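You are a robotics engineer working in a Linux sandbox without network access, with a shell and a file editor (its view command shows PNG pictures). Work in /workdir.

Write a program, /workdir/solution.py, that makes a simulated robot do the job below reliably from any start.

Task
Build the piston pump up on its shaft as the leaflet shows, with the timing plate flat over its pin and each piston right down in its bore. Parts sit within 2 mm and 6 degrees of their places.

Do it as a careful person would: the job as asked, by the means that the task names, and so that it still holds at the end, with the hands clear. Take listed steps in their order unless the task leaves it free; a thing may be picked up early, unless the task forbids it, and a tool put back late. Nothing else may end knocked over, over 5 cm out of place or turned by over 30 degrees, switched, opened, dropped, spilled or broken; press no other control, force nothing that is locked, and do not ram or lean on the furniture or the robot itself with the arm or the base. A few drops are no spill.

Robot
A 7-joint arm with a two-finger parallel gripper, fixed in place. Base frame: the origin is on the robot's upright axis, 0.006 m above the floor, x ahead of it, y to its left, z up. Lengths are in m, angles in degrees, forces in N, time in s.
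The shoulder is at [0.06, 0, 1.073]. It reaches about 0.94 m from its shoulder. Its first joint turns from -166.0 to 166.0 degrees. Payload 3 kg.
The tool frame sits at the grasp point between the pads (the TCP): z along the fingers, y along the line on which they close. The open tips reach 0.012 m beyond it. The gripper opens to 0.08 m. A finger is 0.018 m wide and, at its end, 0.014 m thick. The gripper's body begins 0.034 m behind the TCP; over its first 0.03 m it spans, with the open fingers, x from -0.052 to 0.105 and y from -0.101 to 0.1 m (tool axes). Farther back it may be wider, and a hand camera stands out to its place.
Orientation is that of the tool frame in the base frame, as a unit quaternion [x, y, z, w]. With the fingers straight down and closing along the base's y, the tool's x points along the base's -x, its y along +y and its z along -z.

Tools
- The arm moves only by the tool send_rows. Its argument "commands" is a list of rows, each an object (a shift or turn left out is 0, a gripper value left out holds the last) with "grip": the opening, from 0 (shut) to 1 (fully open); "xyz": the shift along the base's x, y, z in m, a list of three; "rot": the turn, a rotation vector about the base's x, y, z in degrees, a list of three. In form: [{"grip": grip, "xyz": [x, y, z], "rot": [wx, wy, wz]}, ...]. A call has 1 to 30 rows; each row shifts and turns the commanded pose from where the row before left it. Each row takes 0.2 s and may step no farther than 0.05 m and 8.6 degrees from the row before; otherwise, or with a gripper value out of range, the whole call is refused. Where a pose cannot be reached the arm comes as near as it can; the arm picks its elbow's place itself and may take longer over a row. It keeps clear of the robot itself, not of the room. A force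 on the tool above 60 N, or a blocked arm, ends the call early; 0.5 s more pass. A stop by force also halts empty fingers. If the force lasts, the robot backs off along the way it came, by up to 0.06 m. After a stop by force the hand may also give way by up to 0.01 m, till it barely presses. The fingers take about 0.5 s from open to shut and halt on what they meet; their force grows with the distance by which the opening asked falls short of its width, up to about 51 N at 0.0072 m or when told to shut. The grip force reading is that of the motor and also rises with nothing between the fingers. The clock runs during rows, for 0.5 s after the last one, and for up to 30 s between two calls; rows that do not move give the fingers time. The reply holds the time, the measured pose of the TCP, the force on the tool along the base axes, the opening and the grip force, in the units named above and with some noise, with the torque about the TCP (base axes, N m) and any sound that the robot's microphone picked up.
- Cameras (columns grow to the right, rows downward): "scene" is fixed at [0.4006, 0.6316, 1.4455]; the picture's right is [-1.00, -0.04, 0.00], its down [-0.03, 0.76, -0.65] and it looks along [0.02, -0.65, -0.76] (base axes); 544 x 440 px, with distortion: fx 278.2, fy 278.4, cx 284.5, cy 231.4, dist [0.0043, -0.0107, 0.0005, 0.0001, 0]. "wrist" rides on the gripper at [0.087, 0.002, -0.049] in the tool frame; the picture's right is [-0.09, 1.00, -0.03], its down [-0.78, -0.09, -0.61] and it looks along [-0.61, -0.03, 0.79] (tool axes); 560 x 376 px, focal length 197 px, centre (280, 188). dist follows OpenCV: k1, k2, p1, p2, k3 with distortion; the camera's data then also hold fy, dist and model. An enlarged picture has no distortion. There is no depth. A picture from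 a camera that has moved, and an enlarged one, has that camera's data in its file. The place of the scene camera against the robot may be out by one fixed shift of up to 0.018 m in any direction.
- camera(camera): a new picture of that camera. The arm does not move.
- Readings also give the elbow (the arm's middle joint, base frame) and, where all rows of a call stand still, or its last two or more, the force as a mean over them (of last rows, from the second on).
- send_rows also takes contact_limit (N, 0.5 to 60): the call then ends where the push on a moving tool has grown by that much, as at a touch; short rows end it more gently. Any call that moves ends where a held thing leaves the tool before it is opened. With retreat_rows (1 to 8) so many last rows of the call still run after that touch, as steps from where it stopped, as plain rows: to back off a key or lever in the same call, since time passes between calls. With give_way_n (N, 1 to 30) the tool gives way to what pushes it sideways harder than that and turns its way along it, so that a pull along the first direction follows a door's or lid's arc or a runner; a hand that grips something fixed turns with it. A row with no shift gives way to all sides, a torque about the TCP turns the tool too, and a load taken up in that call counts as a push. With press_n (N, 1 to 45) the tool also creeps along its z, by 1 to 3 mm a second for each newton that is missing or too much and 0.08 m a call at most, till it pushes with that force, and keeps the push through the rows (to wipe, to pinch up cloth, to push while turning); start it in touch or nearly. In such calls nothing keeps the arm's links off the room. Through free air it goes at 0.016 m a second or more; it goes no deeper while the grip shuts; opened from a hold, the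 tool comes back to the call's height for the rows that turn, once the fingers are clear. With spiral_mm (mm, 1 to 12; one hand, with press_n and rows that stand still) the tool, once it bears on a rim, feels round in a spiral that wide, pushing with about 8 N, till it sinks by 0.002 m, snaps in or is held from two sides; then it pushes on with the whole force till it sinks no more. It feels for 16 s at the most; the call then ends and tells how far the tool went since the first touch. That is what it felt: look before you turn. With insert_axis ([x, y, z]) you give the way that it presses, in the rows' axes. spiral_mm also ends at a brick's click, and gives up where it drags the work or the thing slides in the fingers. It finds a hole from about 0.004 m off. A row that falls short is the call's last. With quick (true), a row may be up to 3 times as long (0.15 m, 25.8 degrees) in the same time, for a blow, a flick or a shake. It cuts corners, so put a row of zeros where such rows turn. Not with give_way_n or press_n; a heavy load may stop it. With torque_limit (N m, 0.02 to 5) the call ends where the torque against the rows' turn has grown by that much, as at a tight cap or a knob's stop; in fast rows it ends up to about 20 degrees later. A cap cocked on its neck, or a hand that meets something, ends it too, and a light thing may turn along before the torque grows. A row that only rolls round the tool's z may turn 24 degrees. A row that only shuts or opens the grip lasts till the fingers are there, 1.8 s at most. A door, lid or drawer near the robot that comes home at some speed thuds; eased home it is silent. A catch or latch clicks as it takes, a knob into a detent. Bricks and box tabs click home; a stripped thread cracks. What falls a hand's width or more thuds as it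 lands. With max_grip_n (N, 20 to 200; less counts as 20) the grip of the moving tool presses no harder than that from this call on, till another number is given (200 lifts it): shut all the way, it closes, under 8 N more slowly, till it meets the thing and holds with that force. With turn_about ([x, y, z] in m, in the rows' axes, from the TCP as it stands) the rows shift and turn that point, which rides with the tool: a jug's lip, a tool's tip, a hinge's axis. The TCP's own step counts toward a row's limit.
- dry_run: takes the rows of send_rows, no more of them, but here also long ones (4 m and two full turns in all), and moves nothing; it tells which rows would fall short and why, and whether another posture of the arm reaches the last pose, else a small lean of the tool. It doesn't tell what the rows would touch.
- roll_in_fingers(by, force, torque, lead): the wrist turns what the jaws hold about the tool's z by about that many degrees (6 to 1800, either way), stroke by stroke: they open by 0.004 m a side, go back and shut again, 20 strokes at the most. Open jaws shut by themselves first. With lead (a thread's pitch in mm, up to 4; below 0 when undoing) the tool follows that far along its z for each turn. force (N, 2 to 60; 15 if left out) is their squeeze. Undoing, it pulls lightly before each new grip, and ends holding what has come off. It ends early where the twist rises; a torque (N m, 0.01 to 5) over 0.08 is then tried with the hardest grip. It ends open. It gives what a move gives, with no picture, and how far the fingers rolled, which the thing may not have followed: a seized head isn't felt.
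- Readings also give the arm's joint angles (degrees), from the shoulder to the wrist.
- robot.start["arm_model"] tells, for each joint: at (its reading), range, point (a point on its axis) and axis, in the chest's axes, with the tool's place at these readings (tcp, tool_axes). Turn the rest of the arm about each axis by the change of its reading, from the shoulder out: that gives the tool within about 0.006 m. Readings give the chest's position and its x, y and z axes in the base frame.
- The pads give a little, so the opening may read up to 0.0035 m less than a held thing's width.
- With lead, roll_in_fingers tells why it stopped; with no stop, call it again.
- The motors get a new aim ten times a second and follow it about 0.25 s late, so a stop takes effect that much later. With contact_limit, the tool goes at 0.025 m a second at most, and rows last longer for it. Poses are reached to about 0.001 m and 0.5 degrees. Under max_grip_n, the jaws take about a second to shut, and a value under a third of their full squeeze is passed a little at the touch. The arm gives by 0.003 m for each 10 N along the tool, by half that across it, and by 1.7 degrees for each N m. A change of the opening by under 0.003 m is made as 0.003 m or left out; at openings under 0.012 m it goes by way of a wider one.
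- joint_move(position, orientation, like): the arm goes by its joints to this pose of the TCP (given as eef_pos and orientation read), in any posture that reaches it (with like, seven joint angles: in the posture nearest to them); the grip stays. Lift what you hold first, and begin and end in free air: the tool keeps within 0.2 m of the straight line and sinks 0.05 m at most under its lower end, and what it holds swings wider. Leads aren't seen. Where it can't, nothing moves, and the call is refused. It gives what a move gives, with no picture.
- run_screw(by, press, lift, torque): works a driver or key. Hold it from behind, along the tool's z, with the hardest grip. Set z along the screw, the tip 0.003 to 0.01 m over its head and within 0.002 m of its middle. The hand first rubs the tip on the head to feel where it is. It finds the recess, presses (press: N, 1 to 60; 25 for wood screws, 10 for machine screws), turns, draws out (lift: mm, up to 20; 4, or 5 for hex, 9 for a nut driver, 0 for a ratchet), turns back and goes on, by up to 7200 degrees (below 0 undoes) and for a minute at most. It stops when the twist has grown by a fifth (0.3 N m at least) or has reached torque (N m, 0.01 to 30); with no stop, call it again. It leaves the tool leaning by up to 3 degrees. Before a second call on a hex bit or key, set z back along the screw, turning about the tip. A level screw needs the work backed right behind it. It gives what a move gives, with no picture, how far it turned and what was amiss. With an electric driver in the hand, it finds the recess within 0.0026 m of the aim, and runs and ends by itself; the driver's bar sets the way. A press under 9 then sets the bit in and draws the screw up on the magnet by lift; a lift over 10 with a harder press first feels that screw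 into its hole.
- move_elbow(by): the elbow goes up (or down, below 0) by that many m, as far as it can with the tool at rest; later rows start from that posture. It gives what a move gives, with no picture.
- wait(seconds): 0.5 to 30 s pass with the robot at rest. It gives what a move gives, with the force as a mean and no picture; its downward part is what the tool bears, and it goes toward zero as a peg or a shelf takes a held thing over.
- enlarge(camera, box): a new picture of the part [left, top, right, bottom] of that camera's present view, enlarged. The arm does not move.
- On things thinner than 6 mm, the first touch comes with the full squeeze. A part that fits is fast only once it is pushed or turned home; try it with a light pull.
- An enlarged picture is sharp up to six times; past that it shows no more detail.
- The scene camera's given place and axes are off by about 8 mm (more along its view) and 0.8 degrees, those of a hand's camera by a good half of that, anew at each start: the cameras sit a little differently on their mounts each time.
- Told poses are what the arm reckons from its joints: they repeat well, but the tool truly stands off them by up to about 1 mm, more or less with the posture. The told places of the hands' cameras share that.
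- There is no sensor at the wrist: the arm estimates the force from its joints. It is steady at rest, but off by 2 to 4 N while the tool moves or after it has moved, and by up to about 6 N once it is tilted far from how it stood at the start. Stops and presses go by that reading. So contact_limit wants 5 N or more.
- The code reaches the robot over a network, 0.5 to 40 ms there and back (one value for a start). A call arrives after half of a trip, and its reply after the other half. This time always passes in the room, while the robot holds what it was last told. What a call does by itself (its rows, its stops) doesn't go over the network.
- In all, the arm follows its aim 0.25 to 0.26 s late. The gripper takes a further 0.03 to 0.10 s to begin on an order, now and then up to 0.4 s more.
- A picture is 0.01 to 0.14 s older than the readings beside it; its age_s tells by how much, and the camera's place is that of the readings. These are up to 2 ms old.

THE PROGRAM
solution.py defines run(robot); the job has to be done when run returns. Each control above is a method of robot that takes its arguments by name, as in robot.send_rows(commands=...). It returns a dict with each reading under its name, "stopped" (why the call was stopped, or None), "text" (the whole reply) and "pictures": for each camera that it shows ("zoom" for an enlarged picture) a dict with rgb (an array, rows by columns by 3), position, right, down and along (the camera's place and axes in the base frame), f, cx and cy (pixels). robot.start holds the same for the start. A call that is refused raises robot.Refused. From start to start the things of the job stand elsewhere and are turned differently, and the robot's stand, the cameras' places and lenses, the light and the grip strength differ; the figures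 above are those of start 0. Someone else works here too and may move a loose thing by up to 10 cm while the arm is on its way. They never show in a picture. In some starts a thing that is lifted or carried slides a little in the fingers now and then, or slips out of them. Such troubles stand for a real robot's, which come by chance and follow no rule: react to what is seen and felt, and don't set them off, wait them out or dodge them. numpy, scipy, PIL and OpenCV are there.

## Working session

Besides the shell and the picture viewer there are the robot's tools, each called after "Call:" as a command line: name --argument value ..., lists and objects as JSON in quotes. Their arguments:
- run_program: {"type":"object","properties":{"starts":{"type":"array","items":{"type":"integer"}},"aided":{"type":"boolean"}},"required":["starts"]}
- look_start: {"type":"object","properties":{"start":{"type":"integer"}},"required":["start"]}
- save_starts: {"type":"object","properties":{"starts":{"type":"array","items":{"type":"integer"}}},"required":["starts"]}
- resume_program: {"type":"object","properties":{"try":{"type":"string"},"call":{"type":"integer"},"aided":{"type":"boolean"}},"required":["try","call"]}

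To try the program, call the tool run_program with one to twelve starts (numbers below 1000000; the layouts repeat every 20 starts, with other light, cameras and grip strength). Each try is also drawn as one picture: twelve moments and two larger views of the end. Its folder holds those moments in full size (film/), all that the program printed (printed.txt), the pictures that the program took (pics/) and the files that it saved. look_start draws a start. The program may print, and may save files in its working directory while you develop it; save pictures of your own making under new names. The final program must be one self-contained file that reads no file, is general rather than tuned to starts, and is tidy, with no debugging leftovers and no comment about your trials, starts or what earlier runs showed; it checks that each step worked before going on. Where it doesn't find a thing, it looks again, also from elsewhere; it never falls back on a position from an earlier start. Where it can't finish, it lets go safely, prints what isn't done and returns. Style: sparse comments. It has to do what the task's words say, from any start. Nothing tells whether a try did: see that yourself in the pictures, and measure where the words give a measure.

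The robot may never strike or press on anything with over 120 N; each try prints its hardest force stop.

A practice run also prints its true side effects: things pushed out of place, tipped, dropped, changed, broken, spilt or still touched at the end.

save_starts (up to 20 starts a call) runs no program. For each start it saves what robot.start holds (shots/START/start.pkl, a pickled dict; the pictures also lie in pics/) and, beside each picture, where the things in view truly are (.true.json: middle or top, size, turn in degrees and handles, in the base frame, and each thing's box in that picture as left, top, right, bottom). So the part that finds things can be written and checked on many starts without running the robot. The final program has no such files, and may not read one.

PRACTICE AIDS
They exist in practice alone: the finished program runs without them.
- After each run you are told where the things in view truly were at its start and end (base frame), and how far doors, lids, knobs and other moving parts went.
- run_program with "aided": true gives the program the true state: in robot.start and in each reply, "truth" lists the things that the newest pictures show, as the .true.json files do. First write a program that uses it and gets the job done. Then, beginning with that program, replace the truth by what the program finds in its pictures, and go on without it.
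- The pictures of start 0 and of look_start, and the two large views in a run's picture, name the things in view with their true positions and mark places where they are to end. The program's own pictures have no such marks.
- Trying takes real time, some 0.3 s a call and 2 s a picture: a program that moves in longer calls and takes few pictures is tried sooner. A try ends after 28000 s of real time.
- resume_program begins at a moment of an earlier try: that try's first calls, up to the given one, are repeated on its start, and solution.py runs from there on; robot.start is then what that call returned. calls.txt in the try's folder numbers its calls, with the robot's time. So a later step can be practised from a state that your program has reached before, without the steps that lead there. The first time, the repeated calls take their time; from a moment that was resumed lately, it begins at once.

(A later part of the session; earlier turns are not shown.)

```bash
cd /workdir && ls && wc -l src/*.py dev/*.py && cat src/a_geometry.py src/b_vision.py
```

```text
dev
pics
runs
shots
solution.py
src
start0
  312 src/a_geometry.py
  216 src/b_vision.py
  129 src/c_robot.py
  149 src/d_bench.py
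  189 src/e_job.py
   57 dev/base.py
   24 dev/cal0.py
   15 dev/cal1.py
   25 dev/cal2.py
   11 dev/cal3.py
   50 dev/cal4.py
   19 dev/e1.py
   28 dev/e2.py
   37 dev/e3.py
   31 dev/e4.py
  103 dev/geo.py
   13 dev/lm.py
   10 dev/mont.py
   13 dev/r1.py
   22 dev/rec.py
   47 dev/replay.py
    6 dev/t1.py
   34 dev/trace.py
 1540 total
"""Builds the piston pump up on its shaft, guided by the wrist camera.

Lengths are in mm, angles in degrees, poses are 4 x 4 matrices. A part's frame
lies in the middle of its top face, the port block's in the middle of its port face.
"""
import functools
import itertools

import cv2
import numpy as np
from numpy.lib.stride_tricks import sliding_window_view
from numpy.linalg import inv, norm
from scipy.optimize import least_squares
from scipy.spatial.transform import Rotation

BENCH_HEIGHT = 750.0
USUAL_SCALE = 0.965
SEVENTH = 360 / 7


# ---------------------------------------------------------------- geometry

def frame(axes, origin=(0, 0, 0)):
    pose = np.eye(4)
    pose[:3, :3], pose[:3, 3] = axes, origin
    return pose


def shift(x, y, z):
    return frame(np.eye(3), (x, y, z))


def turn(axes, angles):
    return frame(Rotation.from_euler(axes, angles, degrees=True).as_matrix())


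def twist(v):
    return frame(Rotation.from_rotvec(v[3:6], degrees=True).as_matrix(), v[:3])


def nudged(pose, v):
    """The pose shifted, and turned about its own origin, along the outer axes."""
    return frame(twist(v)[:3, :3] @ pose[:3, :3], pose[:3, 3] + v[:3])


def between(a, b):
    """The nudge that takes pose a to pose b."""
    spin = Rotation.from_matrix(b[:3, :3] @ a[:3, :3].T).as_rotvec(degrees=True)
    return np.r_[b[:3, 3] - a[:3, 3], spin]


def apply(pose, points):
    return np.asarray(points, float) @ pose[:3, :3].T + pose[:3, 3]


def raised(pose, by):
    return shift(0, 0, by) @ pose


def polar(r, angle):
    a = np.radians(angle)
    return np.stack([r * np.cos(a), r * np.sin(a)], -1)


def bearing(v):
    return np.degrees(np.arctan2(v[1], v[0]))


def wrap(angle, period=360):
    return (angle + period / 2) % period - period / 2


def lean(pose):
    return np.degrees(np.arccos(np.clip(pose[2, 2], -1, 1)))


def solid(r, bottom, top, at=(0, 0), half=(0, 0)):
    """An upright prism: a rectangle of the given half sides, grown by r."""
    return np.array([*at, *half, r, bottom, top], float)


def distance(prism, points):
    x, y, a, b, r, bottom, top = prism
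    dx, dy = abs(points[..., 0] - x) - a, abs(points[..., 1] - y) - b
    side = np.hypot(np.maximum(dx, 0), np.maximum(dy, 0)) + np.minimum(np.maximum(dx, dy), 0) - r
    end = np.maximum(bottom - points[..., 2], points[..., 2] - top)
    return np.hypot(np.maximum(side, 0), np.maximum(end, 0)) + np.minimum(np.maximum(side, end), 0)


# ---------------------------------------------------------------- shapes

class Shape:
    """Edge samples (point, tangent, side from which it shows) and solids, at nominal size."""

    def __init__(self, *solids):
        self.solids = solids
        self.edges = np.zeros((0, 9))
        self.walls = []

    def ring(self, r, z, at=(0, 0), face=(0, 1), n=32, span=(0, 360)):
        u = polar(1, span[0] + (np.arange(n) + 0.5) / n * (span[1] - span[0]))
        one = np.ones(n)
        rows = np.c_[at + r * u, z * one, -u[:, 1], u[:, 0], 0 * one, face[0] * u, face[1] * one]
        self.edges = np.vstack([self.edges, rows])

    def line(self, a, b, face, n):
        a, b = np.array(a, float), np.array(b, float)
        rows = [np.r_[p, (b - a) / norm(b - a), face] for p in np.linspace(a, b, n + 2)[1:-1]]
        self.edges = np.vstack([self.edges, rows])

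    def polygon(self, sides, r, z, first, at=(0, 0), face=(0, 1), n=4):
        step = 360 / sides
        for a in first + step * np.arange(sides):
            self.line([*(at + polar(r, a)), z], [*(at + polar(r, a + step)), z],
                      [*polar(face[0], a + step / 2), face[1]], n)

    def rim(self, r, chamfer, z=0, **arc):
        self.ring(r - chamfer, z, **arc)
        self.ring(r, z - chamfer, face=(1, 0.8), **arc)

    def hole(self, r, chamfer, z=0, **arc):
        self.ring(r + chamfer, z, **arc)
        self.ring(r, z - chamfer, face=(-1, 0.8), **arc)

    def facing(self, eye):
        rows = [self.edges]
        for r, bottom, top, n in self.walls:
            if norm(eye[:2]) > 2 * r:
                off = np.degrees(np.arccos(r / norm(eye[:2])))
                for xy in polar(r, bearing(eye) + np.array([off, -off])):
                    rows.append(np.linspace([*xy, bottom, 0, 0, 1, *eye], [*xy, top, 0, 0, 1, *eye], n))
        rows = np.vstack(rows)
        view, side = eye - rows[:, :3], rows[:, 6:]
        seen = (view * side).sum(1) > 0.15 * norm(view, axis=1) * norm(side, axis=1)
        return rows[seen, :3], rows[seen, 3:6]


BORES = polar(19, 90 + SEVENTH * np.arange(7))
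PIN = np.array([0, -23.2])
SHAFT_TOP = 81.0
MAT_TOP = -42.5
MAT = Shape(solid(0, -90, MAT_TOP, (0, -88), (400, 160)), solid(0, -90, MAT_TOP - 8, half=(900, 900)))
LEAFLET_ROOM = Shape(*[solid(0, -90, z, (0, 205 + z / 2), (270, 100)) for z in range(-20, 240, 30)])


def disc_shape(r, chamfer, height):
    s = Shape(solid(r, -height, 0))
    s.rim(r, chamfer, n=56)
    s.ring(r, 0.3 - height, face=(1, 0), n=40)
    return s


def block_shape():
    s = Shape(solid(6, 39.6, SHAFT_TOP), solid(7.9, 0, 39.6), solid(34, -1, 0),
              solid(14, -27, -0.6, half=(29, 29)), solid(0, -42.5, -25, half=(75, 60)))
    s.ring(33.95, 0, n=96)
    for at in itertools.product((-64, 64), (-49, 49)):
        s.polygon(6, 5.6, -24.6, 0, at, n=3)
    s.ring(1.8, 3.75, PIN, (-1, 0.2), 20)
    s.ring(1.8, 0, PIN, (1, 0.2), 20)
    s.rim(6, 1.5, SHAFT_TOP)
    s.walls.append((5.98, 44, 78, 14))
    s.polygon(7, 8.24, 38.2, -90, face=(1, 0.7))
    s.polygon(7, 8.24, 0, -90, face=(1, 0))
    for u in polar(1, -90 + SEVENTH * np.arange(7)):
        s.line([*8.24 * u, 0], [*8.24 * u, 38], [*u, 0.1], 8)
    return s


def timing_shape():
    s = disc_shape(28.55, 0.45, 6)
    s.hole(8.62, 0.9)
    s.hole(2.68, 0.9, at=PIN, n=24)
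    for first, last in ((-51.7, 51.7), (128.3, 231.7)):
        s.hole(21.55, 0.9, span=(first, last), n=16)
        s.rim(16.45, 0.9, span=(first, last), n=12)
        s.hole(2.55, 0.9, at=polar(19, first), span=(first - 180, first), n=8)
        s.hole(2.55, 0.9, at=polar(19, last), span=(last, last + 180), n=8)
    return s


def barrel_shape():
    s = disc_shape(28, 0.55, 40)
    s.walls.append((27.95, -36, -4, 8))
    s.polygon(7, 9.46, 0, -90)
    s.polygon(7, 8.55, -0.85, -90, face=(-1, 0.8))
    for at in BORES:
        s.hole(6.25, 0.72, at=at, n=20)
    return s


def guide_shape():
    s = Shape(solid(8, -7, 0), solid(11, -14, -7))
    s.rim(8, 0.45)
    s.hole(6.35, 0.55)
    s.rim(11, 0.45, -7, n=40)
    s.ring(8, -7, face=(1, 0))
    s.ring(11, -13.7, face=(1, 0), n=40)
    s.walls += [(11, -13, -8, 4), (8, -6, -1, 4)]
    return s


def retainer_shape():
    s = disc_shape(28.5, 0.42, 4)
    s.hole(8.45, 0.74)
    for at in BORES:
        s.hole(6.5, 0.69, at=at, n=20)
    return s


def piston_shape():
    s = Shape(solid(7.6, -10, 0), solid(6, -54.5, -10))
    s.rim(7.6, 0.45)
    s.ring(4.35, 0, n=16)
    s.ring(4.95, 0, n=16)
    s.ring(7.6, -9.65, face=(1, 0))
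    s.ring(5.98, -53.2, face=(1, 0))
    s.walls += [(7.58, -9, -1, 6), (5.98, -52, -12, 24)]
    return s


def thrust_shape():
    s = disc_shape(28.5, 0.72, 8)
    s.hole(6.38, 1.0)
    return s


@functools.cache
def hand_shape(opening):
    fingers = [solid(0, bottom, top, (0, side * (opening / 2 + y)), half) for side in (-1, 1)
               for bottom, top, y, half in ((-7, 11.7, 7, (8.7, 7)), (-20, -7, 15, (9.5, 7)),
                                            (-35, -20, 17, (11, 10)))]
    return Shape(*fingers, solid(0, -45, -35, half=(17, 101)), solid(0, -105, -45, half=(22, 103)),
                 solid(0, -82, -39, (-40, 0), (12, 15)), solid(0, -78, -38, (85, 0), (21, 22)),
                 solid(0, -200, -95, half=(45, 45)))


@functools.cache
def hand_points(opening):
    points = []
    for x, y, a, b, _, bottom, top in hand_shape(opening).solids:
        step = 3 if top > -30 else 6 if top > -90 else 15
        ticks = [np.linspace(low, high, int((high - low) / step) + 2)
                 for low, high in ((x - a, x + a), (y - b, y + b), (bottom, top))]
        grid = np.stack(np.meshgrid(*ticks), -1)
        skin = np.ones(grid.shape[:3], bool)
        skin[1:-1, 1:-1, 1:-1] = False
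        points.append(grid[skin])
    return np.vstack(points)


class Body:
    """A shape at a pose; `support` is the share of its edges that a picture showed."""

    def __init__(self, shape, pose, scale=1.0, support=0.0):
        self.shape, self.pose, self.scale, self.support = shape, pose, scale, support

    @property
    def place(self):
        return self.pose[:3, 3]

    def at(self, pose, support=0.0):
        return Body(self.shape, pose, self.scale, support)

    def point(self, *local):
        return apply(self.pose, np.array(local) * self.scale)

    def local(self, points):
        return apply(inv(self.pose), points) / self.scale

    def distance(self, points):
        local = self.local(points)
        return self.scale * np.min([distance(s, local) for s in self.shape.solids], 0)

    def hides(self, points, eye):
        start = self.local(points)
        rays = self.local(eye) - start
        rays = start + np.linspace(0.08, 0.9, 28)[:, None, None] ** 2 * rays
        return np.any([(distance(s, start) > 0.4) & (distance(s, rays).min(0) < 0.3)
                       for s in self.shape.solids], 0)

    def outline(self, eye, others=()):
        """The edge samples that show from `eye`, as pairs of nearby points in the shape's frame."""
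        points, tangents = self.shape.facing(self.local(eye))
        seen = np.ones(len(points), bool)
        for body in ([self] if len(self.shape.solids) > 1 else []) + list(others):
            seen &= ~body.hides(apply(self.pose, points * self.scale), eye)
        return np.stack([points, points + 0.1 * tangents])[:, seen]


class Part:
    """top: its top face over the port face once fitted. period: its symmetry, 0 if round.
    bite: how far the fingertips reach below its top. entry: the height at which it meets the pump.
    gap: how far over its seat it may be let go. tilts: of the hand, the preferred one first."""

    def __init__(self, name, shape, warm, width, height, top, period, bite, entry, gap, tilts):
        self.name, self.shape, self.warm, self.width, self.height, self.top = name, shape, warm, width, height, top
        self.period, self.bite, self.entry, self.gap, self.tilts = period, bite, entry, gap, tilts


UPRIGHT_FIRST = (0, 15, -15, 30, -30, 45, -45)
BLOCK = block_shape()
# The shaft is longer than the fingers: for the timing plate it has to pass beside the palm.
TIMING = Part("timing plate", timing_shape(), True, 57, 6, 6, 360, 8.5, SHAFT_TOP, 4, (45, 40, 50))
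BARREL = Part("barrel", barrel_shape(), False, 56, 40, 46, SEVENTH, 10.5, SHAFT_TOP, 3, (0, 45))
GUIDE = Part("retainer guide", guide_shape(), True, 22, 14, 60, 0, 12.4, SHAFT_TOP, 3, UPRIGHT_FIRST)
RETAINER = Part("retainer plate", retainer_shape(), False, 57, 4, 57, SEVENTH, 9, SHAFT_TOP, 2, UPRIGHT_FIRST)
PISTON = Part("piston", piston_shape(), True, 15.2, 54.5, 67, 0, 11.5, 67, 14, UPRIGHT_FIRST)
THRUST = Part("thrust plate", thrust_shape(), False, 57, 8, 75, 0, 12, SHAFT_TOP, 2, UPRIGHT_FIRST)
PARTS = {part.shape: part for part in (TIMING, BARREL, GUIDE, RETAINER, PISTON, THRUST)}


# ---------------------------------------------------------------- vision

RESTING = (8, 8, 2, 0.02, 0.02, 10)
FREE = (4, 4, 4, 5, 5, 5)


def camera_pose(picture):
    axes = np.array([picture["right"], picture["down"], picture["along"]]).T
    return frame(Rotation.from_matrix(axes).as_matrix(), 1000 * np.array(picture["position"]))


def edge_field(image):
    """Edge strength (0 to 1) and doubled direction as complex numbers, blind to polarity."""
    gx = cv2.Sobel(image, cv2.CV_32F, 1, 0, scale=0.125)
    gy = cv2.Sobel(image, cv2.CV_32F, 0, 1, scale=0.125)
    power = (gx * gx + gy * gy).mean(2)
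    floor = max(1.0, 8 * float(np.median(power))) + 0.5 * cv2.GaussianBlur(power, (0, 0), 2)
    parts = np.dstack([(gx * gx - gy * gy).mean(2), (2 * gx * gy).mean(2)]) / (power + floor)[..., None]
    return cv2.GaussianBlur(parts, (0, 0), 0.7).view(np.complex64)[..., 0]


def peaks(score, least, spacing):
    top = cv2.dilate(score, np.ones((2 * spacing + 1,) * 2, np.uint8))
    rows, cols = np.nonzero((score >= top) & (score > least))
    return sorted(zip(rows, cols), key=lambda cell: -score[cell])


def warmth(rgb):
    return (rgb[..., 0] - rgb[..., 2]) / (rgb.sum(-1) + 30)


class Shot:
    """A picture with its camera. `fix` corrects the camera's told pose."""

    def __init__(self, picture, fix):
        self.rgb = picture["rgb"].astype(np.float32)
        self.image = cv2.GaussianBlur(20 * np.sqrt(self.rgb + 16), (0, 0), 0.7)
        self.size = np.array(self.rgb.shape[1::-1])
        self.f, self.centre = picture["f"], np.array([picture["cx"], picture["cy"]]) - 0.5
        self.told = camera_pose(picture)
        self.pose = self.told @ fix
        self.grain = max(1.5, 2.5 * float(np.median(abs(np.diff(self.image, axis=1)))))
        self.fields = {}

    @property
    def eye(self):
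        return self.pose[:3, 3]

    def pixels(self, seen):
        return self.centre + self.f * seen[..., :2] / np.maximum(seen[..., 2:], 1)

    def project(self, points):
        return self.pixels(apply(inv(self.pose), points))

    def shows(self, pixels, margin=4):
        return ((pixels > margin) & (pixels < self.size - 1 - margin)).all(-1)

    def ray(self, pixel):
        ray = self.pose[:3, :3] @ np.r_[(pixel - self.centre) / self.f, 1]
        return ray / norm(ray)

    def at_height(self, point, z):
        return self.eye + (point - self.eye) * (z - self.eye[2]) / (point[2] - self.eye[2])

    def sample(self, image, pixels):
        return cv2.remap(image, pixels.astype(np.float32), None, cv2.INTER_LINEAR,
                         borderMode=cv2.BORDER_REPLICATE)

    def from_above(self, image, middle, half, step):
        """The image laid out on the level plane through `middle`: values, places, validity."""
        x, y = np.meshgrid(*[np.arange(-half, half, step)] * 2)
        places = middle + np.dstack([x, y, 0 * x])
        pixels = self.project(places)
        return self.sample(image, pixels), places, self.shows(pixels)

    def field(self, shrink, pad):
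        if (shrink, pad) not in self.fields:
            small = cv2.resize(self.image, None, fx=1 / shrink, fy=1 / shrink, interpolation=cv2.INTER_AREA)
            self.fields[shrink, pad] = sliding_window_view(np.pad(edge_field(small), (pad, pad + 1)),
                                                           (2 * pad + 1,) * 2)
        return self.fields[shrink, pad]

    def marks(self, pixels, normals, reach):
        """Offsets and strengths (0 to 1) of the strongest edges along each normal."""
        offsets = np.arange(-reach - 1, reach + 1.01, 0.5)
        across = pixels[:, None] + offsets[:, None] * normals[:, None]
        along = (normals[:, ::-1] * [1, -1])[:, None]
        strip = [self.sample(self.image, across + k * along) for k in range(-2, 3)]
        profile = np.mean(strip, 0)
        slope = norm(profile[:, 2:] - profile[:, :-2], axis=2) / np.sqrt(3)
        askew = np.mean(np.square(strip[3] - strip[1]), 2)[:, 2:-2]
        a, b, c = slope[:, :-2], slope[:, 1:-1], slope[:, 2:]
        peak = (b > a) & (b >= c)
        where = offsets[2:-2] + 0.25 * peak * (a - c) / np.minimum(a - 2 * b + c, -1e-6)
        strength = peak * b ** 2 / (b ** 2 + self.grain ** 2 + 3 * askew)
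        best = np.argsort(-strength, 1)[:, :6]
        return np.take_along_axis(where, best, 1), np.take_along_axis(strength, best, 1)


def normals_of(pairs):
    tangents = pairs[1] - pairs[0]
    return tangents[:, ::-1] * [1, -1] / (norm(tangents, axis=1, keepdims=True) + 1e-12)


def snap(views, spread, widths):
    """Finds the parameters that lay model edges on the pictures' edges.

    views: (shot, outline, function from parameters to the shape's matrix in the camera).
    spread: how far each parameter is expected from 0. Returns them and the edges' support.
    """
    x = np.zeros(len(spread))
    stiffness = 1 / np.square(spread)
    for width in widths:
        found = []
        for shot, outline, placed in views:
            pairs = shot.pixels(apply(placed(x), outline))
            inside = shot.shows(pairs[0])
            if inside.sum() < 12:
                return x, 0.0
            points, pixels, normals = outline[0, inside], pairs[0, inside], normals_of(pairs)[inside]
            slopes = [((shot.pixels(apply(placed(x + 1e-3 * e), points)) - pixels) * normals).sum(1) / 1e-3
                      for e in np.eye(len(x))]
            found.append((np.transpose(slopes), *shot.marks(pixels, normals, np.ceil(2.5 * width + 1))))
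        slopes, offsets, strengths = (np.vstack(column) for column in zip(*found))
        step = np.zeros(len(x))
        for _ in range(10):
            likely = strengths * np.exp(-0.5 * ((offsets - (slopes @ step)[:, None]) / width) ** 2)
            weights = likely / (likely.sum(1, keepdims=True) + 0.15)
            step = np.linalg.solve(slopes.T @ (slopes * weights.sum(1)[:, None]) + np.diag(stiffness),
                                   slopes.T @ (weights * offsets).sum(1) - stiffness * x)
        x = x + step
    return x, float(likely.max(1).mean())


def refine(shot, body, spread, others=(), widths=(2.5, 1.5, 1, 1)):
    to_camera, size = inv(shot.pose), frame(body.scale * np.eye(3))
    view = (shot, body.outline(shot.eye, others), lambda x: to_camera @ nudged(body.pose, x) @ size)
    x, support = snap([view], spread, widths)
    return body.at(nudged(body.pose, x), support)


def locate(shot, guesses, reach, spread=RESTING, others=(), keep=3):
    """Slides each guessed body up to `reach` over the picture and refines the best matches."""
    per_mm = shot.f / max(apply(inv(shot.pose), guesses[0].place)[2], 40)
    shrink = max(1, int(round(0.45 * per_mm)))
    pad = int(np.ceil(reach * per_mm / shrink))
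    windows = shot.field(shrink, pad)
    matches = []
    for body in guesses:
        pairs = shot.project(apply(body.pose, body.scale * body.outline(shot.eye, others)))
        inside = shot.shows(pairs[0])
        if inside.sum() < max(20, 0.6 * len(inside)):
            continue
        cols, rows = np.round((pairs[0, inside] + 0.5) / shrink - 0.5).astype(int).T
        directions = (normals_of(pairs)[inside] @ [1, -1j]) ** 2
        score = np.tensordot(directions.astype(np.complex64), windows[rows, cols], 1).real / len(rows)
        cell = np.unravel_index(score.argmax(), score.shape)
        ray = shot.ray(shot.project(body.place) + shrink * (np.array(cell[::-1]) - pad))
        place = shot.eye + ray * norm(body.place - shot.eye)
        if spread[2] < spread[0]:
            place = shot.at_height(place, body.place[2])
        matches.append((score[cell], body.at(frame(body.pose[:3, :3], place))))
    matches.sort(key=lambda match: -match[0])
    widths = np.geomspace(1.2 * shrink + 0.5, 1, 4).tolist() + [1]
    return max((refine(shot, body, spread, others, widths) for _, body in matches[:keep]),
               key=lambda body: body.support, default=guesses[0].at(guesses[0].pose))


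def looks_right(shot, body, least=0.5):
    """Whether a part's edges and colour are in the picture."""
    part = PARTS[body.shape]
    spots = np.c_[polar(part.width / 2 - 1.5, np.arange(0, 360, 15)), np.full(24, -7 if part is GUIDE else 0)]
    warm = np.median(warmth(shot.sample(shot.rgb, shot.project(apply(body.pose, body.scale * spots))[None])))
    return body.support > least and (warm > 0.1 if part.warm else warm < 0.17)


def spun(body, period, step=6):
    return [body.at(body.pose @ turn("z", a)) for a in np.arange(0, period or 1, step)]


def ring_kernel(inner, outer, size):
    r = np.hypot(*np.mgrid[-size:size + 1, -size:size + 1])
    ring = ((r >= inner) & (r <= outer)).astype(np.float32)
    return ring / ring.sum()


def green_rings(shot, middle):
    """Places that look like the port block: green round a grey face, dark further out."""
    rgb, places, valid = shot.from_above(shot.rgb, middle, 450, 3)
    green = valid * (rgb[..., 1] - np.maximum(rgb[..., 0], rgb[..., 2])) / (rgb.sum(2) + 30)
    face, body, around = (cv2.filter2D(green, -1, ring_kernel(a, b, 24)) for a, b in ((0, 9), (12, 14), (21, 24)))
    return [places[cell] for cell in peaks(body - np.maximum(face, around), 0.015, 15)]


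def round_spots(shot, middle, half, radius):
    """Places of level circles of about this radius at the height of `middle`."""
    step = 1.2
    soft = cv2.GaussianBlur(shot.image, (0, 0), max(0.3, 0.5 * step * shot.f / norm(middle - shot.eye)))
    image, places, valid = shot.from_above(soft, middle, half, step)
    field = edge_field(image) * valid
    size = int(radius / step) + 2
    y, x = np.mgrid[-size:size + 1, -size:size + 1]
    ring, angle = ring_kernel(radius / step - 0.6, radius / step + 0.6, size), 2 * np.arctan2(y, x)
    score = (cv2.filter2D(field.real.copy(), -1, ring * np.cos(angle))
             + cv2.filter2D(field.imag.copy(), -1, ring * np.sin(angle)))
    return [places[cell] for cell in peaks(score, 0.2, 12)[:6]]


def warm_spots(shot, middle, half):
    """Places of small copper or brass patches, as seen on the plane through `middle`."""
    rgb, places, valid = shot.from_above(shot.rgb, middle, half, 1.0)
    warm = valid * np.clip((warmth(rgb) - 0.1) / 0.1, 0, 1)
    score = cv2.GaussianBlur(warm, (0, 0), 6) - cv2.GaussianBlur(warm, (0, 0), 20)
    return [places[cell] for cell in peaks(score, 0.12, 7)[:20]]
```

```bash
cd /workdir && cat src/c_robot.py src/d_bench.py
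```

```text
# ---------------------------------------------------------------- arm and camera

SHOULDER = np.array([60, 0, 1073.0])
FINGERS_DOWN = turn("y", 180)


class Trouble(Exception):
    """A step did not work out."""


def hand_pose(place, yaw, tilt=0.0, roll=0.0):
    """The camera looks toward `yaw`; a positive tilt raises the camera's side of the hand."""
    return shift(*place) @ turn("ZXY", [yaw, roll, tilt]) @ FINGERS_DOWN


def hand_values(pose):
    """Place, yaw, tilt and roll, with the yaw unwound to suit the last joint's range."""
    yaw, roll, tilt = Rotation.from_matrix((pose @ FINGERS_DOWN)[:3, :3]).as_euler("ZXY", degrees=True)
    middle = bearing(pose[:3, 3] - SHOULDER) + 45
    return np.r_[pose[:3, 3], middle + wrap(yaw - middle), tilt, roll]


def strain(pose):
    """Roughly how near a pose takes the arm to its limits; over 100 is out of reach."""
    wrist = apply(pose, [0, 0, -207]) - SHOULDER
    outward = wrist - pose[:3, 2] * (wrist @ pose[:3, 2])
    stretch = norm(wrist - 88 * outward / norm(outward))
    wound = abs(hand_values(pose)[3] - bearing(pose[:3, 3] - SHOULDER) - 45)
    return (max(0, stretch - 670) / 3.6) ** 2 + (max(0, wound - 120) / 3.6) ** 2 + wound / 100


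class Arm:
    def __init__(self, robot):
        self.robot, self.reading = robot, robot.start
        self.aim, self.readings = self.pose, 1

    @property
    def pose(self):
        return frame(Rotation.from_quat(self.reading["orientation"]).as_matrix(),
                     1000 * np.array(self.reading["eef_pos"]))

    @property
    def opening(self):
        return 1000 * self.reading["grip_width"]

    def route(self, goals, step, swing):
        poses = [self.aim]
        for goal in goals:
            a, b = hand_values(poses[-1]), hand_values(goal)
            count = int(max(norm((b - a)[:3]) / step, norm((b - a)[3:]) / swing)) + 1
            poses += [hand_pose(v[:3], *v[3:]) for v in np.linspace(a, b, count + 1)[1:]]
        return poses

    @staticmethod
    def rows(poses):
        steps = [between(a, b) for a, b in zip(poses, poses[1:])]
        return [{"xyz": (v[:3] / 1000).tolist(), "rot": v[3:].tolist()} for v in steps]

    def reaches(self, *goals):
        try:
            return "would fall short" not in self.robot.dry_run(commands=self.rows(self.route(goals, 250, 45)))
        except self.robot.Refused:
            return False

    def go(self, *goals, step=40.0, opening=None, touch=None):
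        """Moves through the goals. With `touch` (N), returns False where a contact ended the move."""
        poses = self.route(goals, step, 7.5)
        poses += [] if touch else [poses[-1]] * 2
        limits = {"contact_limit": touch} if touch else {}
        for first in range(0, len(poses) - 1, 30):
            leg = poses[first:first + 31]
            rows = self.rows(leg)
            if opening is not None:
                rows[0]["grip"] = float(np.clip(opening / 80, 0, 1))
            self.reading = self.robot.send_rows(commands=rows, **limits)
            if touch and "changed by as much" in (self.reading["stopped"] or ""):
                way = between(leg[0], leg[-1])
                share = (self.pose - leg[0])[:3, 3] @ way[:3] / max(way[:3] @ way[:3], 1e-6)
                self.aim = nudged(leg[0], np.clip(share, 0, 1) * way)
                return False
            miss = between(leg[-1], self.pose)
            if self.reading["stopped"] or norm(miss[:3]) > 5 or norm(miss[3:]) > 2:
                self.aim, self.readings = self.pose, 1
                raise Trouble(self.reading["stopped"] or "the arm fell short of its goal")
            # The commanded pose isn't told: it is the mean of what the arm settles at in free air.
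            self.readings += not touch
            self.aim = leg[-1] if touch else nudged(leg[-1], miss / min(self.readings, 12))
        return True

    def grip(self, opening):
        rows = [{"grip": float(np.clip(opening / 80, 0, 1))}, {"xyz": [0, 0, 0]}, {"xyz": [0, 0, 0]}]
        self.reading = self.robot.send_rows(commands=rows)


class Eye:
    def __init__(self, robot, arm):
        self.robot, self.arm = robot, arm
        self.lens = robot.start["pictures"]["wrist"]
        self.fix = np.eye(4)
        self.mount, self.readings = inv(arm.pose) @ camera_pose(self.lens), 1

    def tool_pose(self, shot):
        return shot.told @ inv(self.mount)

    def shot(self, picture):
        shot = Shot(picture, self.fix)
        self.readings += 1
        self.mount = nudged(self.mount, between(self.mount, inv(self.arm.pose) @ shot.told) / self.readings)
        return shot

    def wide(self):
        return self.shot(self.robot.camera(camera="wrist")["pictures"]["wrist"])

    def zoom(self, points, margin):
        """The most enlarged picture that shows the points with a margin round them."""
        around = np.reshape(points, (-1, 1, 3)) + margin * np.vstack([np.eye(3), -np.eye(3)])
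        seen = apply(inv(self.arm.pose @ self.mount @ self.fix), around.reshape(-1, 3))
        size = np.array(self.lens["rgb"].shape[1::-1])
        pixels = [self.lens["cx"], self.lens["cy"]] + self.lens["f"] * seen[:, :2] / np.maximum(seen[:, 2:], 1)
        low, high = np.clip(pixels.min(0), 0, size), np.clip(pixels.max(0), 0, size)
        half = size / 2 * max(((high - low) / size).max(), 1 / 6)
        middle = np.clip((low + high) / 2, half, size - half)
        box = np.r_[middle - half, middle + half].tolist()
        return self.shot(self.robot.enlarge(camera="wrist", box=box)["pictures"]["zoom"])

    def close_up(self, body, margin):
        return self.zoom(apply(body.pose, body.scale * body.shape.edges[:, :3]), margin)


# ---------------------------------------------------------------- the bench

class Bench:
    """What is known of the port block, the fitted parts and the loose ones."""

    def __init__(self, arm, eye):
        self.arm, self.eye = arm, eye
        self.block, self.fitted, self.loose = None, [], []

    @property
    def scale(self):
        return self.block.scale

    def level(self, z):
        return self.block.point(0, 0, z)[2]

    def overhead(self, pose):
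        return raised(pose, max(0, self.level(SHAFT_TOP) + 85 - pose[2, 3]))

    def travel(self, goal, opening=None):
        self.arm.go(self.overhead(self.arm.aim), self.overhead(goal), goal, opening=opening)

    def find_block(self):
        for yaw, radius in itertools.product((25, -25, 75, -75), (430, 520)):
            try:
                self.arm.go(hand_pose([*(SHOULDER[:2] + polar(radius, yaw)), 1100], yaw, 5), opening=80)
            except Trouble:
                continue
            for place in green_rings(self.eye.wide(), np.r_[polar(620, yaw), BENCH_HEIGHT + 40])[:3]:
                guess = Body(BLOCK, shift(*place), USUAL_SCALE)
                self.block = locate(self.eye.zoom(place, 105), spun(guess, 360, 5), 25,
                                    (30, 30, 15, 0.5, 0.5, 5))
                if self.block.support > 0.45:
                    return
        self.block = None
        raise Trouble("the port block was not found")

    def face_pin(self, shot):
        """The block looks much alike from its back: the dark pin tells its front."""
        def brightness(body):
            return np.median(shot.sample(shot.rgb, shot.project([[body.point(*PIN, z) for z in (1, 2, 3)]])))
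        self.block = min(spun(self.block, 360, 180), key=brightness)

    def calibrate(self):
        """Views the block from all round to find its pose, its size and how the camera really sits."""
        shots, sightings = [], []
        ahead = bearing(self.block.place - SHOULDER)
        for yaw, tilt, offset in ((0, 0, (-20, 0, 190)), (-70, 0, (0, 0, 135)), (0, 0, (0, -65, 130)),
                                  (0, 0, (0, 65, 130)), (75, 0, (-20, 0, 135)), (100, 40, (0, 0, 130)),
                                  (165, 25, (0, 0, 135)), (165, 0, (-10, 0, 150))):
            goal = hand_pose(self.block.place + apply(turn("z", ahead + yaw), offset), ahead + yaw, tilt)
            if strain(goal) > 100 or not self.arm.reaches(goal):
                continue
            self.arm.go(goal)
            shot = self.eye.close_up(self.block, 10)
            guesses = [self.block.at(raised(self.block.pose, dz)) for dz in range(-16, 17, 4)]
            seen = locate(shot, guesses, 30, (10, 10, 10, 1, 1, 2))
            if seen.support > 0.45:
                if not shots:
                    self.block = seen
                    self.face_pin(shot)
                    seen = self.block
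                shots.append(shot)
                sightings.append(inv(shot.pose) @ seen.pose)
        if len(shots) < 4:
            raise Trouble("the port block could not be measured")
        self.adjust(shots, sightings)

    def adjust(self, shots, sightings):
        start = shift(*self.block.place) @ turn("z", bearing(self.block.pose[:, 0]))
        size, points = self.scale, BLOCK.edges[::5, :3]

        def block_of(x):
            return Body(BLOCK, nudged(start, np.r_[x[6:9], 0, 0, x[9]]), size * (1 + x[10] / 100))

        def in_camera(shot, x):
            block = block_of(x)
            return inv(shot.told @ twist(x)) @ block.pose @ frame(block.scale * np.eye(3))

        def misses(x):
            return np.ravel([shot.pixels(apply(in_camera(shot, x), points)) - shot.pixels(apply(seen, size * points))
                             for shot, seen in zip(shots, sightings)])

        rough = least_squares(misses, np.zeros(11), loss="soft_l1").x
        views = [(shot, block_of(rough).outline((shot.told @ twist(rough))[:3, 3]),
                  lambda x, shot=shot: in_camera(shot, rough + x)) for shot in shots]
        fine, support = snap(views, [3] * 11, (2, 1.5, 1, 1))
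        if support < 0.35:
            raise Trouble("the views of the port block do not agree")
        self.block, self.eye.fix = block_of(rough + fine), twist(rough + fine)

    def resting(self, part, shot, spot, floor):
        place = shot.at_height(spot, self.level(MAT_TOP + floor + part.height))
        return Body(part.shape, shift(*place), self.scale)

    def hand(self, shot):
        return Body(hand_shape(round(self.arm.opening)), self.eye.tool_pose(shot))

    def pump(self):
        return [self.block] + self.fitted

    def detect(self, shot, middle, reach):
        """The loose parts that one picture shows, the surest first."""
        found = []

        def consider(guess, period, slide):
            if norm((guess.place - self.block.place)[:2]) > 40:
                body = locate(shot, spun(guess, period), slide, keep=2)
                if abs(body.place[2] - guess.place[2]) < 9 and looks_right(shot, body):
                    found.append(body)

        for height in (5, 14, 40):
            for spot in round_spots(shot, np.r_[middle[:2], self.level(MAT_TOP + height)], reach, 28 * self.scale):
                for part in (BARREL,) if height > 20 else (TIMING, RETAINER, THRUST):
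                    consider(self.resting(part, shot, spot, 8 if height == 14 else 0), part.period, 3)
        for spot in warm_spots(shot, np.r_[middle[:2], self.level(MAT_TOP + 25)], reach):
            for part in (PISTON, GUIDE):
                consider(self.resting(part, shot, spot, 0), 0, 8)
        kept = []
        for body in sorted(found, key=lambda b: (0.35 - b.support) * np.sqrt(len(b.shape.edges))):
            if not any(norm(shot.at_height(body.place, other.place[2]) - other.place)
                       < 0.5 * max(PARTS[b.shape].width for b in (body, other)) for other in kept):
                kept.append(body)
        return kept

    def scan(self, middle, half):
        """Brings the list of loose parts up to date round `middle`."""
        corners = [middle + self.block.pose[:3, :3] @ [x, y, z]
                   for x in (-half[0], half[0]) for y in (-half[1], half[1]) for z in (0, 55)]
        shot = self.eye.zoom(corners, 0)
        found = self.detect(shot, middle, 1.2 * norm(half))
        screens = found + [self.hand(shot)] + self.pump()
        for old in self.loose:
            if any(norm(old.place - new.place) < 10 for new in found):
                continue
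            in_view = shot.shows(shot.project(old.place), 25) and not any(
                body.hides(old.place[None], shot.eye)[0] for body in screens)
            if not in_view or refine(shot, old, RESTING, screens).support > 0.4:
                found.append(old)
        self.loose = found

    def survey(self, swing=0):
        yaw = bearing(self.block.pose[:, 1]) + swing
        for x in (300, 100, -100, -300):
            self.travel(hand_pose(self.block.point(0.85 * x, -130, 175), yaw, 10))
            for y in (-175, 0):
                self.scan(self.block.point(x, y, MAT_TOP), (135, 110))
```

```bash
cd /workdir && cat src/e_job.py dev/trace.py dev/rec.py dev/replay.py dev/build.sh
```

```text
# ---------------------------------------------------------------- the job

SPINS = np.arange(28) * 360 / 28
ORDER = (TIMING, BARREL, GUIDE, RETAINER) + (PISTON,) * 7 + (THRUST,)


def clearance(points, bodies):
    return np.min([body.distance(points) for body in bodies] + [np.full(len(points), 99.0)], 0)


class Job:
    def __init__(self, robot):
        self.arm = Arm(robot)
        self.eye = Eye(robot, self.arm)
        self.bench = Bench(self.arm, self.eye)
        self.held = None

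    def width(self, part):
        return part.width * self.bench.scale

    def seats(self, part):
        """The poses in which the next part may end."""
        block, fitted, scale = self.bench.block, self.bench.fitted, self.bench.scale
        seat = raised(block.pose, part.top * scale)
        if part in (RETAINER, PISTON):
            seat = seat @ turn("z", wrap(bearing(fitted[1].pose[:, 0]) - bearing(seat[:, 0]), SEVENTH))
        if part is not PISTON:
            return [seat]
        bores = [seat @ shift(*scale * at, 0) for at in BORES]
        return [bore for bore in bores if all(norm(bore[:3, 3] - body.place) > 8 for body in fitted)]

    def room(self, pose, opening, most, target=None):
        """How far the hand has to stay over a pose, and what that pose costs."""
        bench, cost = self.bench, strain(pose)
        if cost > 150:
            return 0, np.inf
        points = apply(pose, hand_points(round(opening)))
        fixed = bench.pump() + [Body(MAT, bench.block.pose, bench.scale)]
        gaps = clearance(points, fixed)
        near, lift = points[gaps < most + 2], 0.0
        while len(near) and lift <= most and (gap := clearance(near + [0, 0, lift], fixed).min()) < 0.9:
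            lift += 1.0 - gap
        others = [body for body in bench.loose if body is not target and norm(body.place - pose[:3, 3]) < 220]
        free = clearance(points + [0, 0, lift], others).min()
        if lift > most or free < 2:
            return lift, np.inf
        leaflet = Body(LEAFLET_ROOM, bench.block.pose).distance(points[::3]).min()
        beside = bench.block.distance(points + [0, 0, lift + 12]).min()
        return lift, (cost + lift + 0.5 * max(0, 15 - free) ** 2 + 2 * max(0, 5 - leaflet)
                      + max(0, 8 - beside) ** 2)

    def grasp(self, body, spin, tilt):
        """The hand's pose for taking a part, with the part's axis through the pads' middle."""
        part = PARTS[body.shape]
        corner = 8.7 * abs(polar(1, tilt)).sum()
        place = body.place + [0, 0, corner - part.bite * body.scale]
        return hand_pose(place, spin, tilt) @ shift(0, 0, -3)

    def endings(self, held):
        """The ways to seat a held part, best first: cost, seat, how far over it the hand stops."""
        part, options = PARTS[held.shape], []
        for seat in self.seats(part):
            spins = np.arange(0, 359, part.period) if part.period else SPINS
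            if part is PISTON:
                radial = bearing(seat[:3, 3] - self.bench.block.place) - hand_values(seat @ inv(held.pose))[3]
                spins = radial + np.array([-15, 0, 15, 165, 180, 195])
            for spin in spins:
                end = seat @ turn("z", spin)
                lift, cost = self.room(end @ inv(held.pose), self.width(part) + 3, part.gap)
                options.append((cost, end, lift))
        return sorted((option for option in options if option[0] < np.inf), key=lambda option: option[0])

    def plan(self, body):
        """The best grasp from which the part can also be seated."""
        part, best = PARTS[body.shape], (np.inf, None, None)
        for rank, tilt in enumerate(part.tilts):
            picks = []
            for spin in SPINS:
                pose = self.grasp(body, spin, tilt)
                lift, cost = self.room(pose, self.width(part) + 14, part.bite - 2.5, body)
                picks.append((cost + 4 * rank, raised(pose, lift)))
            for cost, pose in sorted(picks, key=lambda pick: pick[0])[:28 if part is TIMING else 3]:
                if cost >= best[0]:
                    break
                held = body.at(inv(pose) @ body.pose)
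                for more, end, _ in self.endings(held)[:2]:
                    goal = end @ inv(held.pose)
                    way = [self.bench.overhead(pose), pose, self.bench.overhead(pose), self.bench.overhead(goal), goal]
                    if cost + more < best[0] - 1 and self.arm.reaches(*way):
                        best = (cost + more, cost, pose)
            if best[2] is not None and best[1] < 4 * rank + 8:
                break
        if best[2] is None:
            raise Trouble(f"no way to take the {part.name}")
        return best[2]

    def pick(self, part):
        bench, arm = self.bench, self.arm
        for swing in (0, 30):
            if not any(body.shape is part.shape for body in bench.loose):
                bench.survey(swing)
        known = [body for body in bench.loose if body.shape is part.shape]
        if not known:
            raise Trouble(f"the {part.name} was not found")
        body = min(known, key=lambda b: norm(b.place - SHOULDER))
        pose = self.plan(body)
        bench.travel(bench.overhead(pose), opening=80)
        bench.scan(np.r_[body.place[:2], bench.level(MAT_TOP)], (110, 110))
        known = [other for other in bench.loose if other.shape is part.shape]
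        if not known:
            raise Trouble(f"the {part.name} has been moved")
        body = min(known, key=lambda b: norm(b.place - body.place))
        pose = self.plan(body)
        bench.travel(raised(pose, part.bite + 15), opening=max(40, self.width(part) + 14))
        shot = self.eye.close_up(body, 8)
        seen = locate(shot, [body], 8, others=[bench.hand(shot)])
        bench.loose.remove(body)
        if not looks_right(shot, seen, 0.4):
            raise Trouble(f"the {part.name} is no longer where it was")
        pose = shift(*seen.place - body.place) @ pose
        arm.go(raised(pose, part.bite + 6), opening=self.width(part) + 14)
        if not arm.go(pose, step=2, touch=6):
            raise Trouble(f"the hand met something on its way down to the {part.name}")
        arm.go(pose)
        arm.grip(self.width(part) + 3)
        self.held = seen.at(inv(arm.pose) @ seen.pose)
        arm.grip(0)
        if abs(arm.opening + 1.5 - self.width(part)) > 3.5:
            self.held = None
            raise Trouble(f"the fingers missed the {part.name}")
        arm.go(raised(pose, 25), step=6)

    def look_in_hand(self):
        held = self.held
        shot = self.eye.close_up(held.at(self.arm.pose @ held.pose), 6)
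        hand = self.bench.hand(shot)
        seen = locate(shot, [held.at(hand.pose @ held.pose)], 4, FREE, [hand])
        self.held = held.at(inv(hand.pose) @ seen.pose, seen.support)

    def drift(self, shot):
        """How far the pump seems shifted from the arm's present posture."""
        hand = self.bench.hand(shot)
        others = self.bench.fitted + [hand] + ([self.held.at(hand.pose @ self.held.pose)] if self.held else [])
        seen = refine(shot, self.bench.block, (0.5, 0.5, 0.2, 0.001, 0.001, 0.001), others)
        return seen.place - self.bench.block.place if seen.support > 0.4 else np.zeros(3)

    def insert(self, part):
        bench, arm = self.bench, self.arm
        above = (part.entry + part.height - part.top) * bench.scale + 4
        for attempt in range(4):
            _, end, lift = self.endings(self.held)[0]
            if attempt == 0:
                bench.travel(raised(end @ inv(self.held.pose), above + 10))
            self.look_in_hand()
            end = shift(*self.drift(self.eye.close_up(bench.block, 3))) @ end
            goal = end @ inv(self.held.pose)
            lift, _ = self.room(goal, self.width(part) + 3, part.gap)
            arm.go(raised(goal, above), step=5)
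            arm.go(raised(goal, lift + 0.3), step=1.6, touch=10)
            if arm.pose[2, 3] - goal[2, 3] < lift + 1.8:
                arm.go(arm.aim)
                arm.grip(self.width(part) + 6)
                self.held = None
                arm.go(raised(arm.aim, bench.level(SHAFT_TOP) + 35 - arm.aim[2, 3]), step=10)
                return end
            arm.go(raised(goal, above + 5), step=5)
        raise Trouble(f"the {part.name} would not go in")

    def check(self, part, end):
        guess = Body(part.shape, end, self.bench.scale)
        shot = self.eye.close_up(guess, 8)
        seen = locate(shot, [guess], 1, FREE, self.bench.pump() + [self.bench.hand(shot)])
        self.bench.fitted.append(seen)

    def run(self):
        self.bench.find_block()
        self.bench.calibrate()
        self.bench.survey()
        for part in ORDER:
            self.pick(part)
            self.check(part, self.insert(part))
        self.arm.go(self.bench.overhead(self.arm.aim))


def run(robot):
    try:
        Job(robot).run()
    except Trouble as trouble:
        print(trouble)


# ---- development trace
np.set_printoptions(precision=2, suppress=True, linewidth=200)
_out = open('trace.txt', 'w')
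def _say(*a): print(*a, file=_out, flush=True)
def _trace(cls, name, before, after):
    if not hasattr(cls, name): return
    fn = getattr(cls, name)
    def w(self, *a, **k):
        b = before(self, *a) if before else None
        r = fn(self, *a, **k)
        after(self, b, r, *a)
        return r
    setattr(cls, name, w)
def _n(arm):
    r = arm.robot
    return '#%d' % (r.__dict__['i'] if 'i' in r.__dict__ else len(r.log) - 1)
_trace(Bench, 'calibrate', None, lambda s, b, r: _say('block', s.block.place, round(bearing(s.block.pose[:, 0]), 2), round(s.scale, 4), between(np.eye(4), s.eye.fix)))
_trace(Bench, 'survey', None, lambda s, b, r, *a: _say(_n(s.arm), 'survey', [(PARTS[x.shape].name[-6:] if 'guide' in PARTS[x.shape].name else PARTS[x.shape].name[:4], round(x.support, 2)) for x in s.loose]))
_trace(Job, 'pick', None, lambda s, b, r, *a: _say(_n(s.arm), 'PICKED', PARTS[s.held.shape].name, 'sup %.2f' % s.held.support, 'w %.1f' % s.arm.opening, hand_values(s.arm.aim).round(0)))
_trace(Job, 'look_in_hand', lambda s, *a: s.held, lambda s, b, r, *a: _say(_n(s.arm), '  in hand', between(b.pose, s.held.pose), 'sup %.2f' % s.held.support, 'w %.1f' % s.arm.opening))
_trace(Job, 'drift', None, lambda s, b, r, *a: _say(_n(s.arm), '  drift', r))
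_trace(Job, 'check', None, lambda s, b, r, part, end: _say(_n(s.arm), '  check', between(end, s.bench.fitted[-1].pose), 'sup %.2f' % s.bench.fitted[-1].support))
_go = Arm.go
def _go2(self, *goals, **k):
    try: r = _go(self, *goals, **k)
    except Trouble as e:
        _say(_n(self), '  TROUBLE', e, hand_values(self.pose).round(0), self.reading['text'].split('\n')[-1][:200]); raise
    if k.get('touch'): _say(_n(self), '  down', 'ok' if r else 'TOUCH', between(goals[-1], self.pose)[:3], self.reading['wrist_force'])
    for line in self.reading['text'].split('\n'):
        if 'sound' in line or 'heard' in line: _say(_n(self), '  ', line)
    return r
Arm.go = _go2


# ---- development recorder
import pickle as _pk, time as _tm, traceback as _tb
class _Rec:
    def __init__(s, robot):
        s._r = robot; s.start = robot.start; s.Refused = robot.Refused; s.log = [('start', {}, s._slim(robot.start))]
    def _slim(s, rep):
        rep = dict(rep); rep['pictures'] = {k: {a: b for a, b in p.items() if a != 'rgb'} for k, p in rep.get('pictures', {}).items()}
        return rep
    def __getattr__(s, name):
        def call(**kw):
            try: rep = getattr(s._r, name)(**kw)
            except s._r.Refused as e:
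                s.log.append((name, kw, str(e))); raise
            s.log.append((name, kw, s._slim(rep))); return rep
        return call
_run = run
def run(robot):
    r = _Rec(robot)
    try: _run(r)
    finally: _pk.dump(r.log, open('rec.pkl', 'wb'))
import pickle, glob, json, sys, os, time
for _f in sorted(glob.glob('/workdir/src/*.py')): exec(compile(open(_f).read(), _f, 'exec'))
np.set_printoptions(precision=2, suppress=True, linewidth=200)
NAMES={'timing plate':'timing plate','piston barrel':'barrel','retainer guide':'retainer guide','retainer plate':'retainer plate','slipper piston':'piston','thrust plate':'thrust plate'}
def load(run):
    log = pickle.load(open(f'{run}/rec.pkl', 'rb'))
    files = iter(sorted(glob.glob(f'{run}/pics/*.png'), key=lambda f: (int(os.path.basename(f).split('_')[0]), f)))
    for _, _, rep in log:
        if isinstance(rep, dict):
            for k in sorted(rep['pictures']):
                rep['pictures'][k]['file'] = f = next(files); assert f.endswith(k + '.png'), (f, k)
    return log
def picture(run, log, i):
    for k, p in log[i][2]['pictures'].items():
        if k != 'scene': return dict(p, rgb=cv2.imread(p['file'])[:, :, ::-1].copy())
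class Replay:
    class Refused(Exception): pass
    def __init__(s, run):
        s.run = run; s.log = load(run); s.i = 0; s.start = s._rep(0)
    def _rep(s, i):
        rep = s.log[i][2]
        if isinstance(rep, str): raise s.Refused(rep)
        rep = dict(rep); rep['pictures'] = {k: dict(p, rgb=cv2.imread(p['file'])[:, :, ::-1].copy()) for k, p in rep['pictures'].items()}
        return rep
    def __getattr__(s, name):
        def call(**kw):
            s.i += 1
            assert s.log[s.i][0] == name, (s.i, name, s.log[s.i][0])
            return s._rep(s.i)
        return call
def overlay(shot, bodies, others=(), k=1.0, text=''):
    im = cv2.resize(shot.rgb.astype(np.uint8)[:, :, ::-1], None, fx=k, fy=k, interpolation=cv2.INTER_CUBIC if k > 1 else cv2.INTER_AREA)
    for b in bodies:
        for u in shot.project(apply(b.pose, b.scale * b.outline(shot.eye, others)[0])):
            if shot.shows(u): cv2.circle(im, tuple(np.round(((u + .5) * k - .5) * 8).astype(int)), 5, (0, 0, 255), -1, cv2.LINE_AA, 3)
    im = im[::-1, ::-1].copy(); cv2.putText(im, text, (3, 12), 0, 0.42, (0, 255, 255), 1)
    return im
def sheet(ims, cols, out='/workdir/dev/m.png'):
    ims = list(ims)
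    while len(ims) % cols: ims.append(0 * ims[0])
    cv2.imwrite(out, np.vstack([np.hstack(ims[i:i + cols]) for i in range(0, len(ims), cols)]))
def nearest_true(body, truth):
    part = PARTS[body.shape]; c = body.point(0, 0, -part.height / 2)
    ts = [t for t in truth if NAMES.get(t['name']) == part.name]
    if not ts: return None
    t = min(ts, key=lambda t: norm(1000 * np.array(t['centre']) - c))
    return c - 1000 * np.array(t['centre'])
cd /workdir && cat src/*.py dev/trace.py dev/rec.py > solution.py && python3 -c "import ast;ast.parse(open('solution.py').read())"
```

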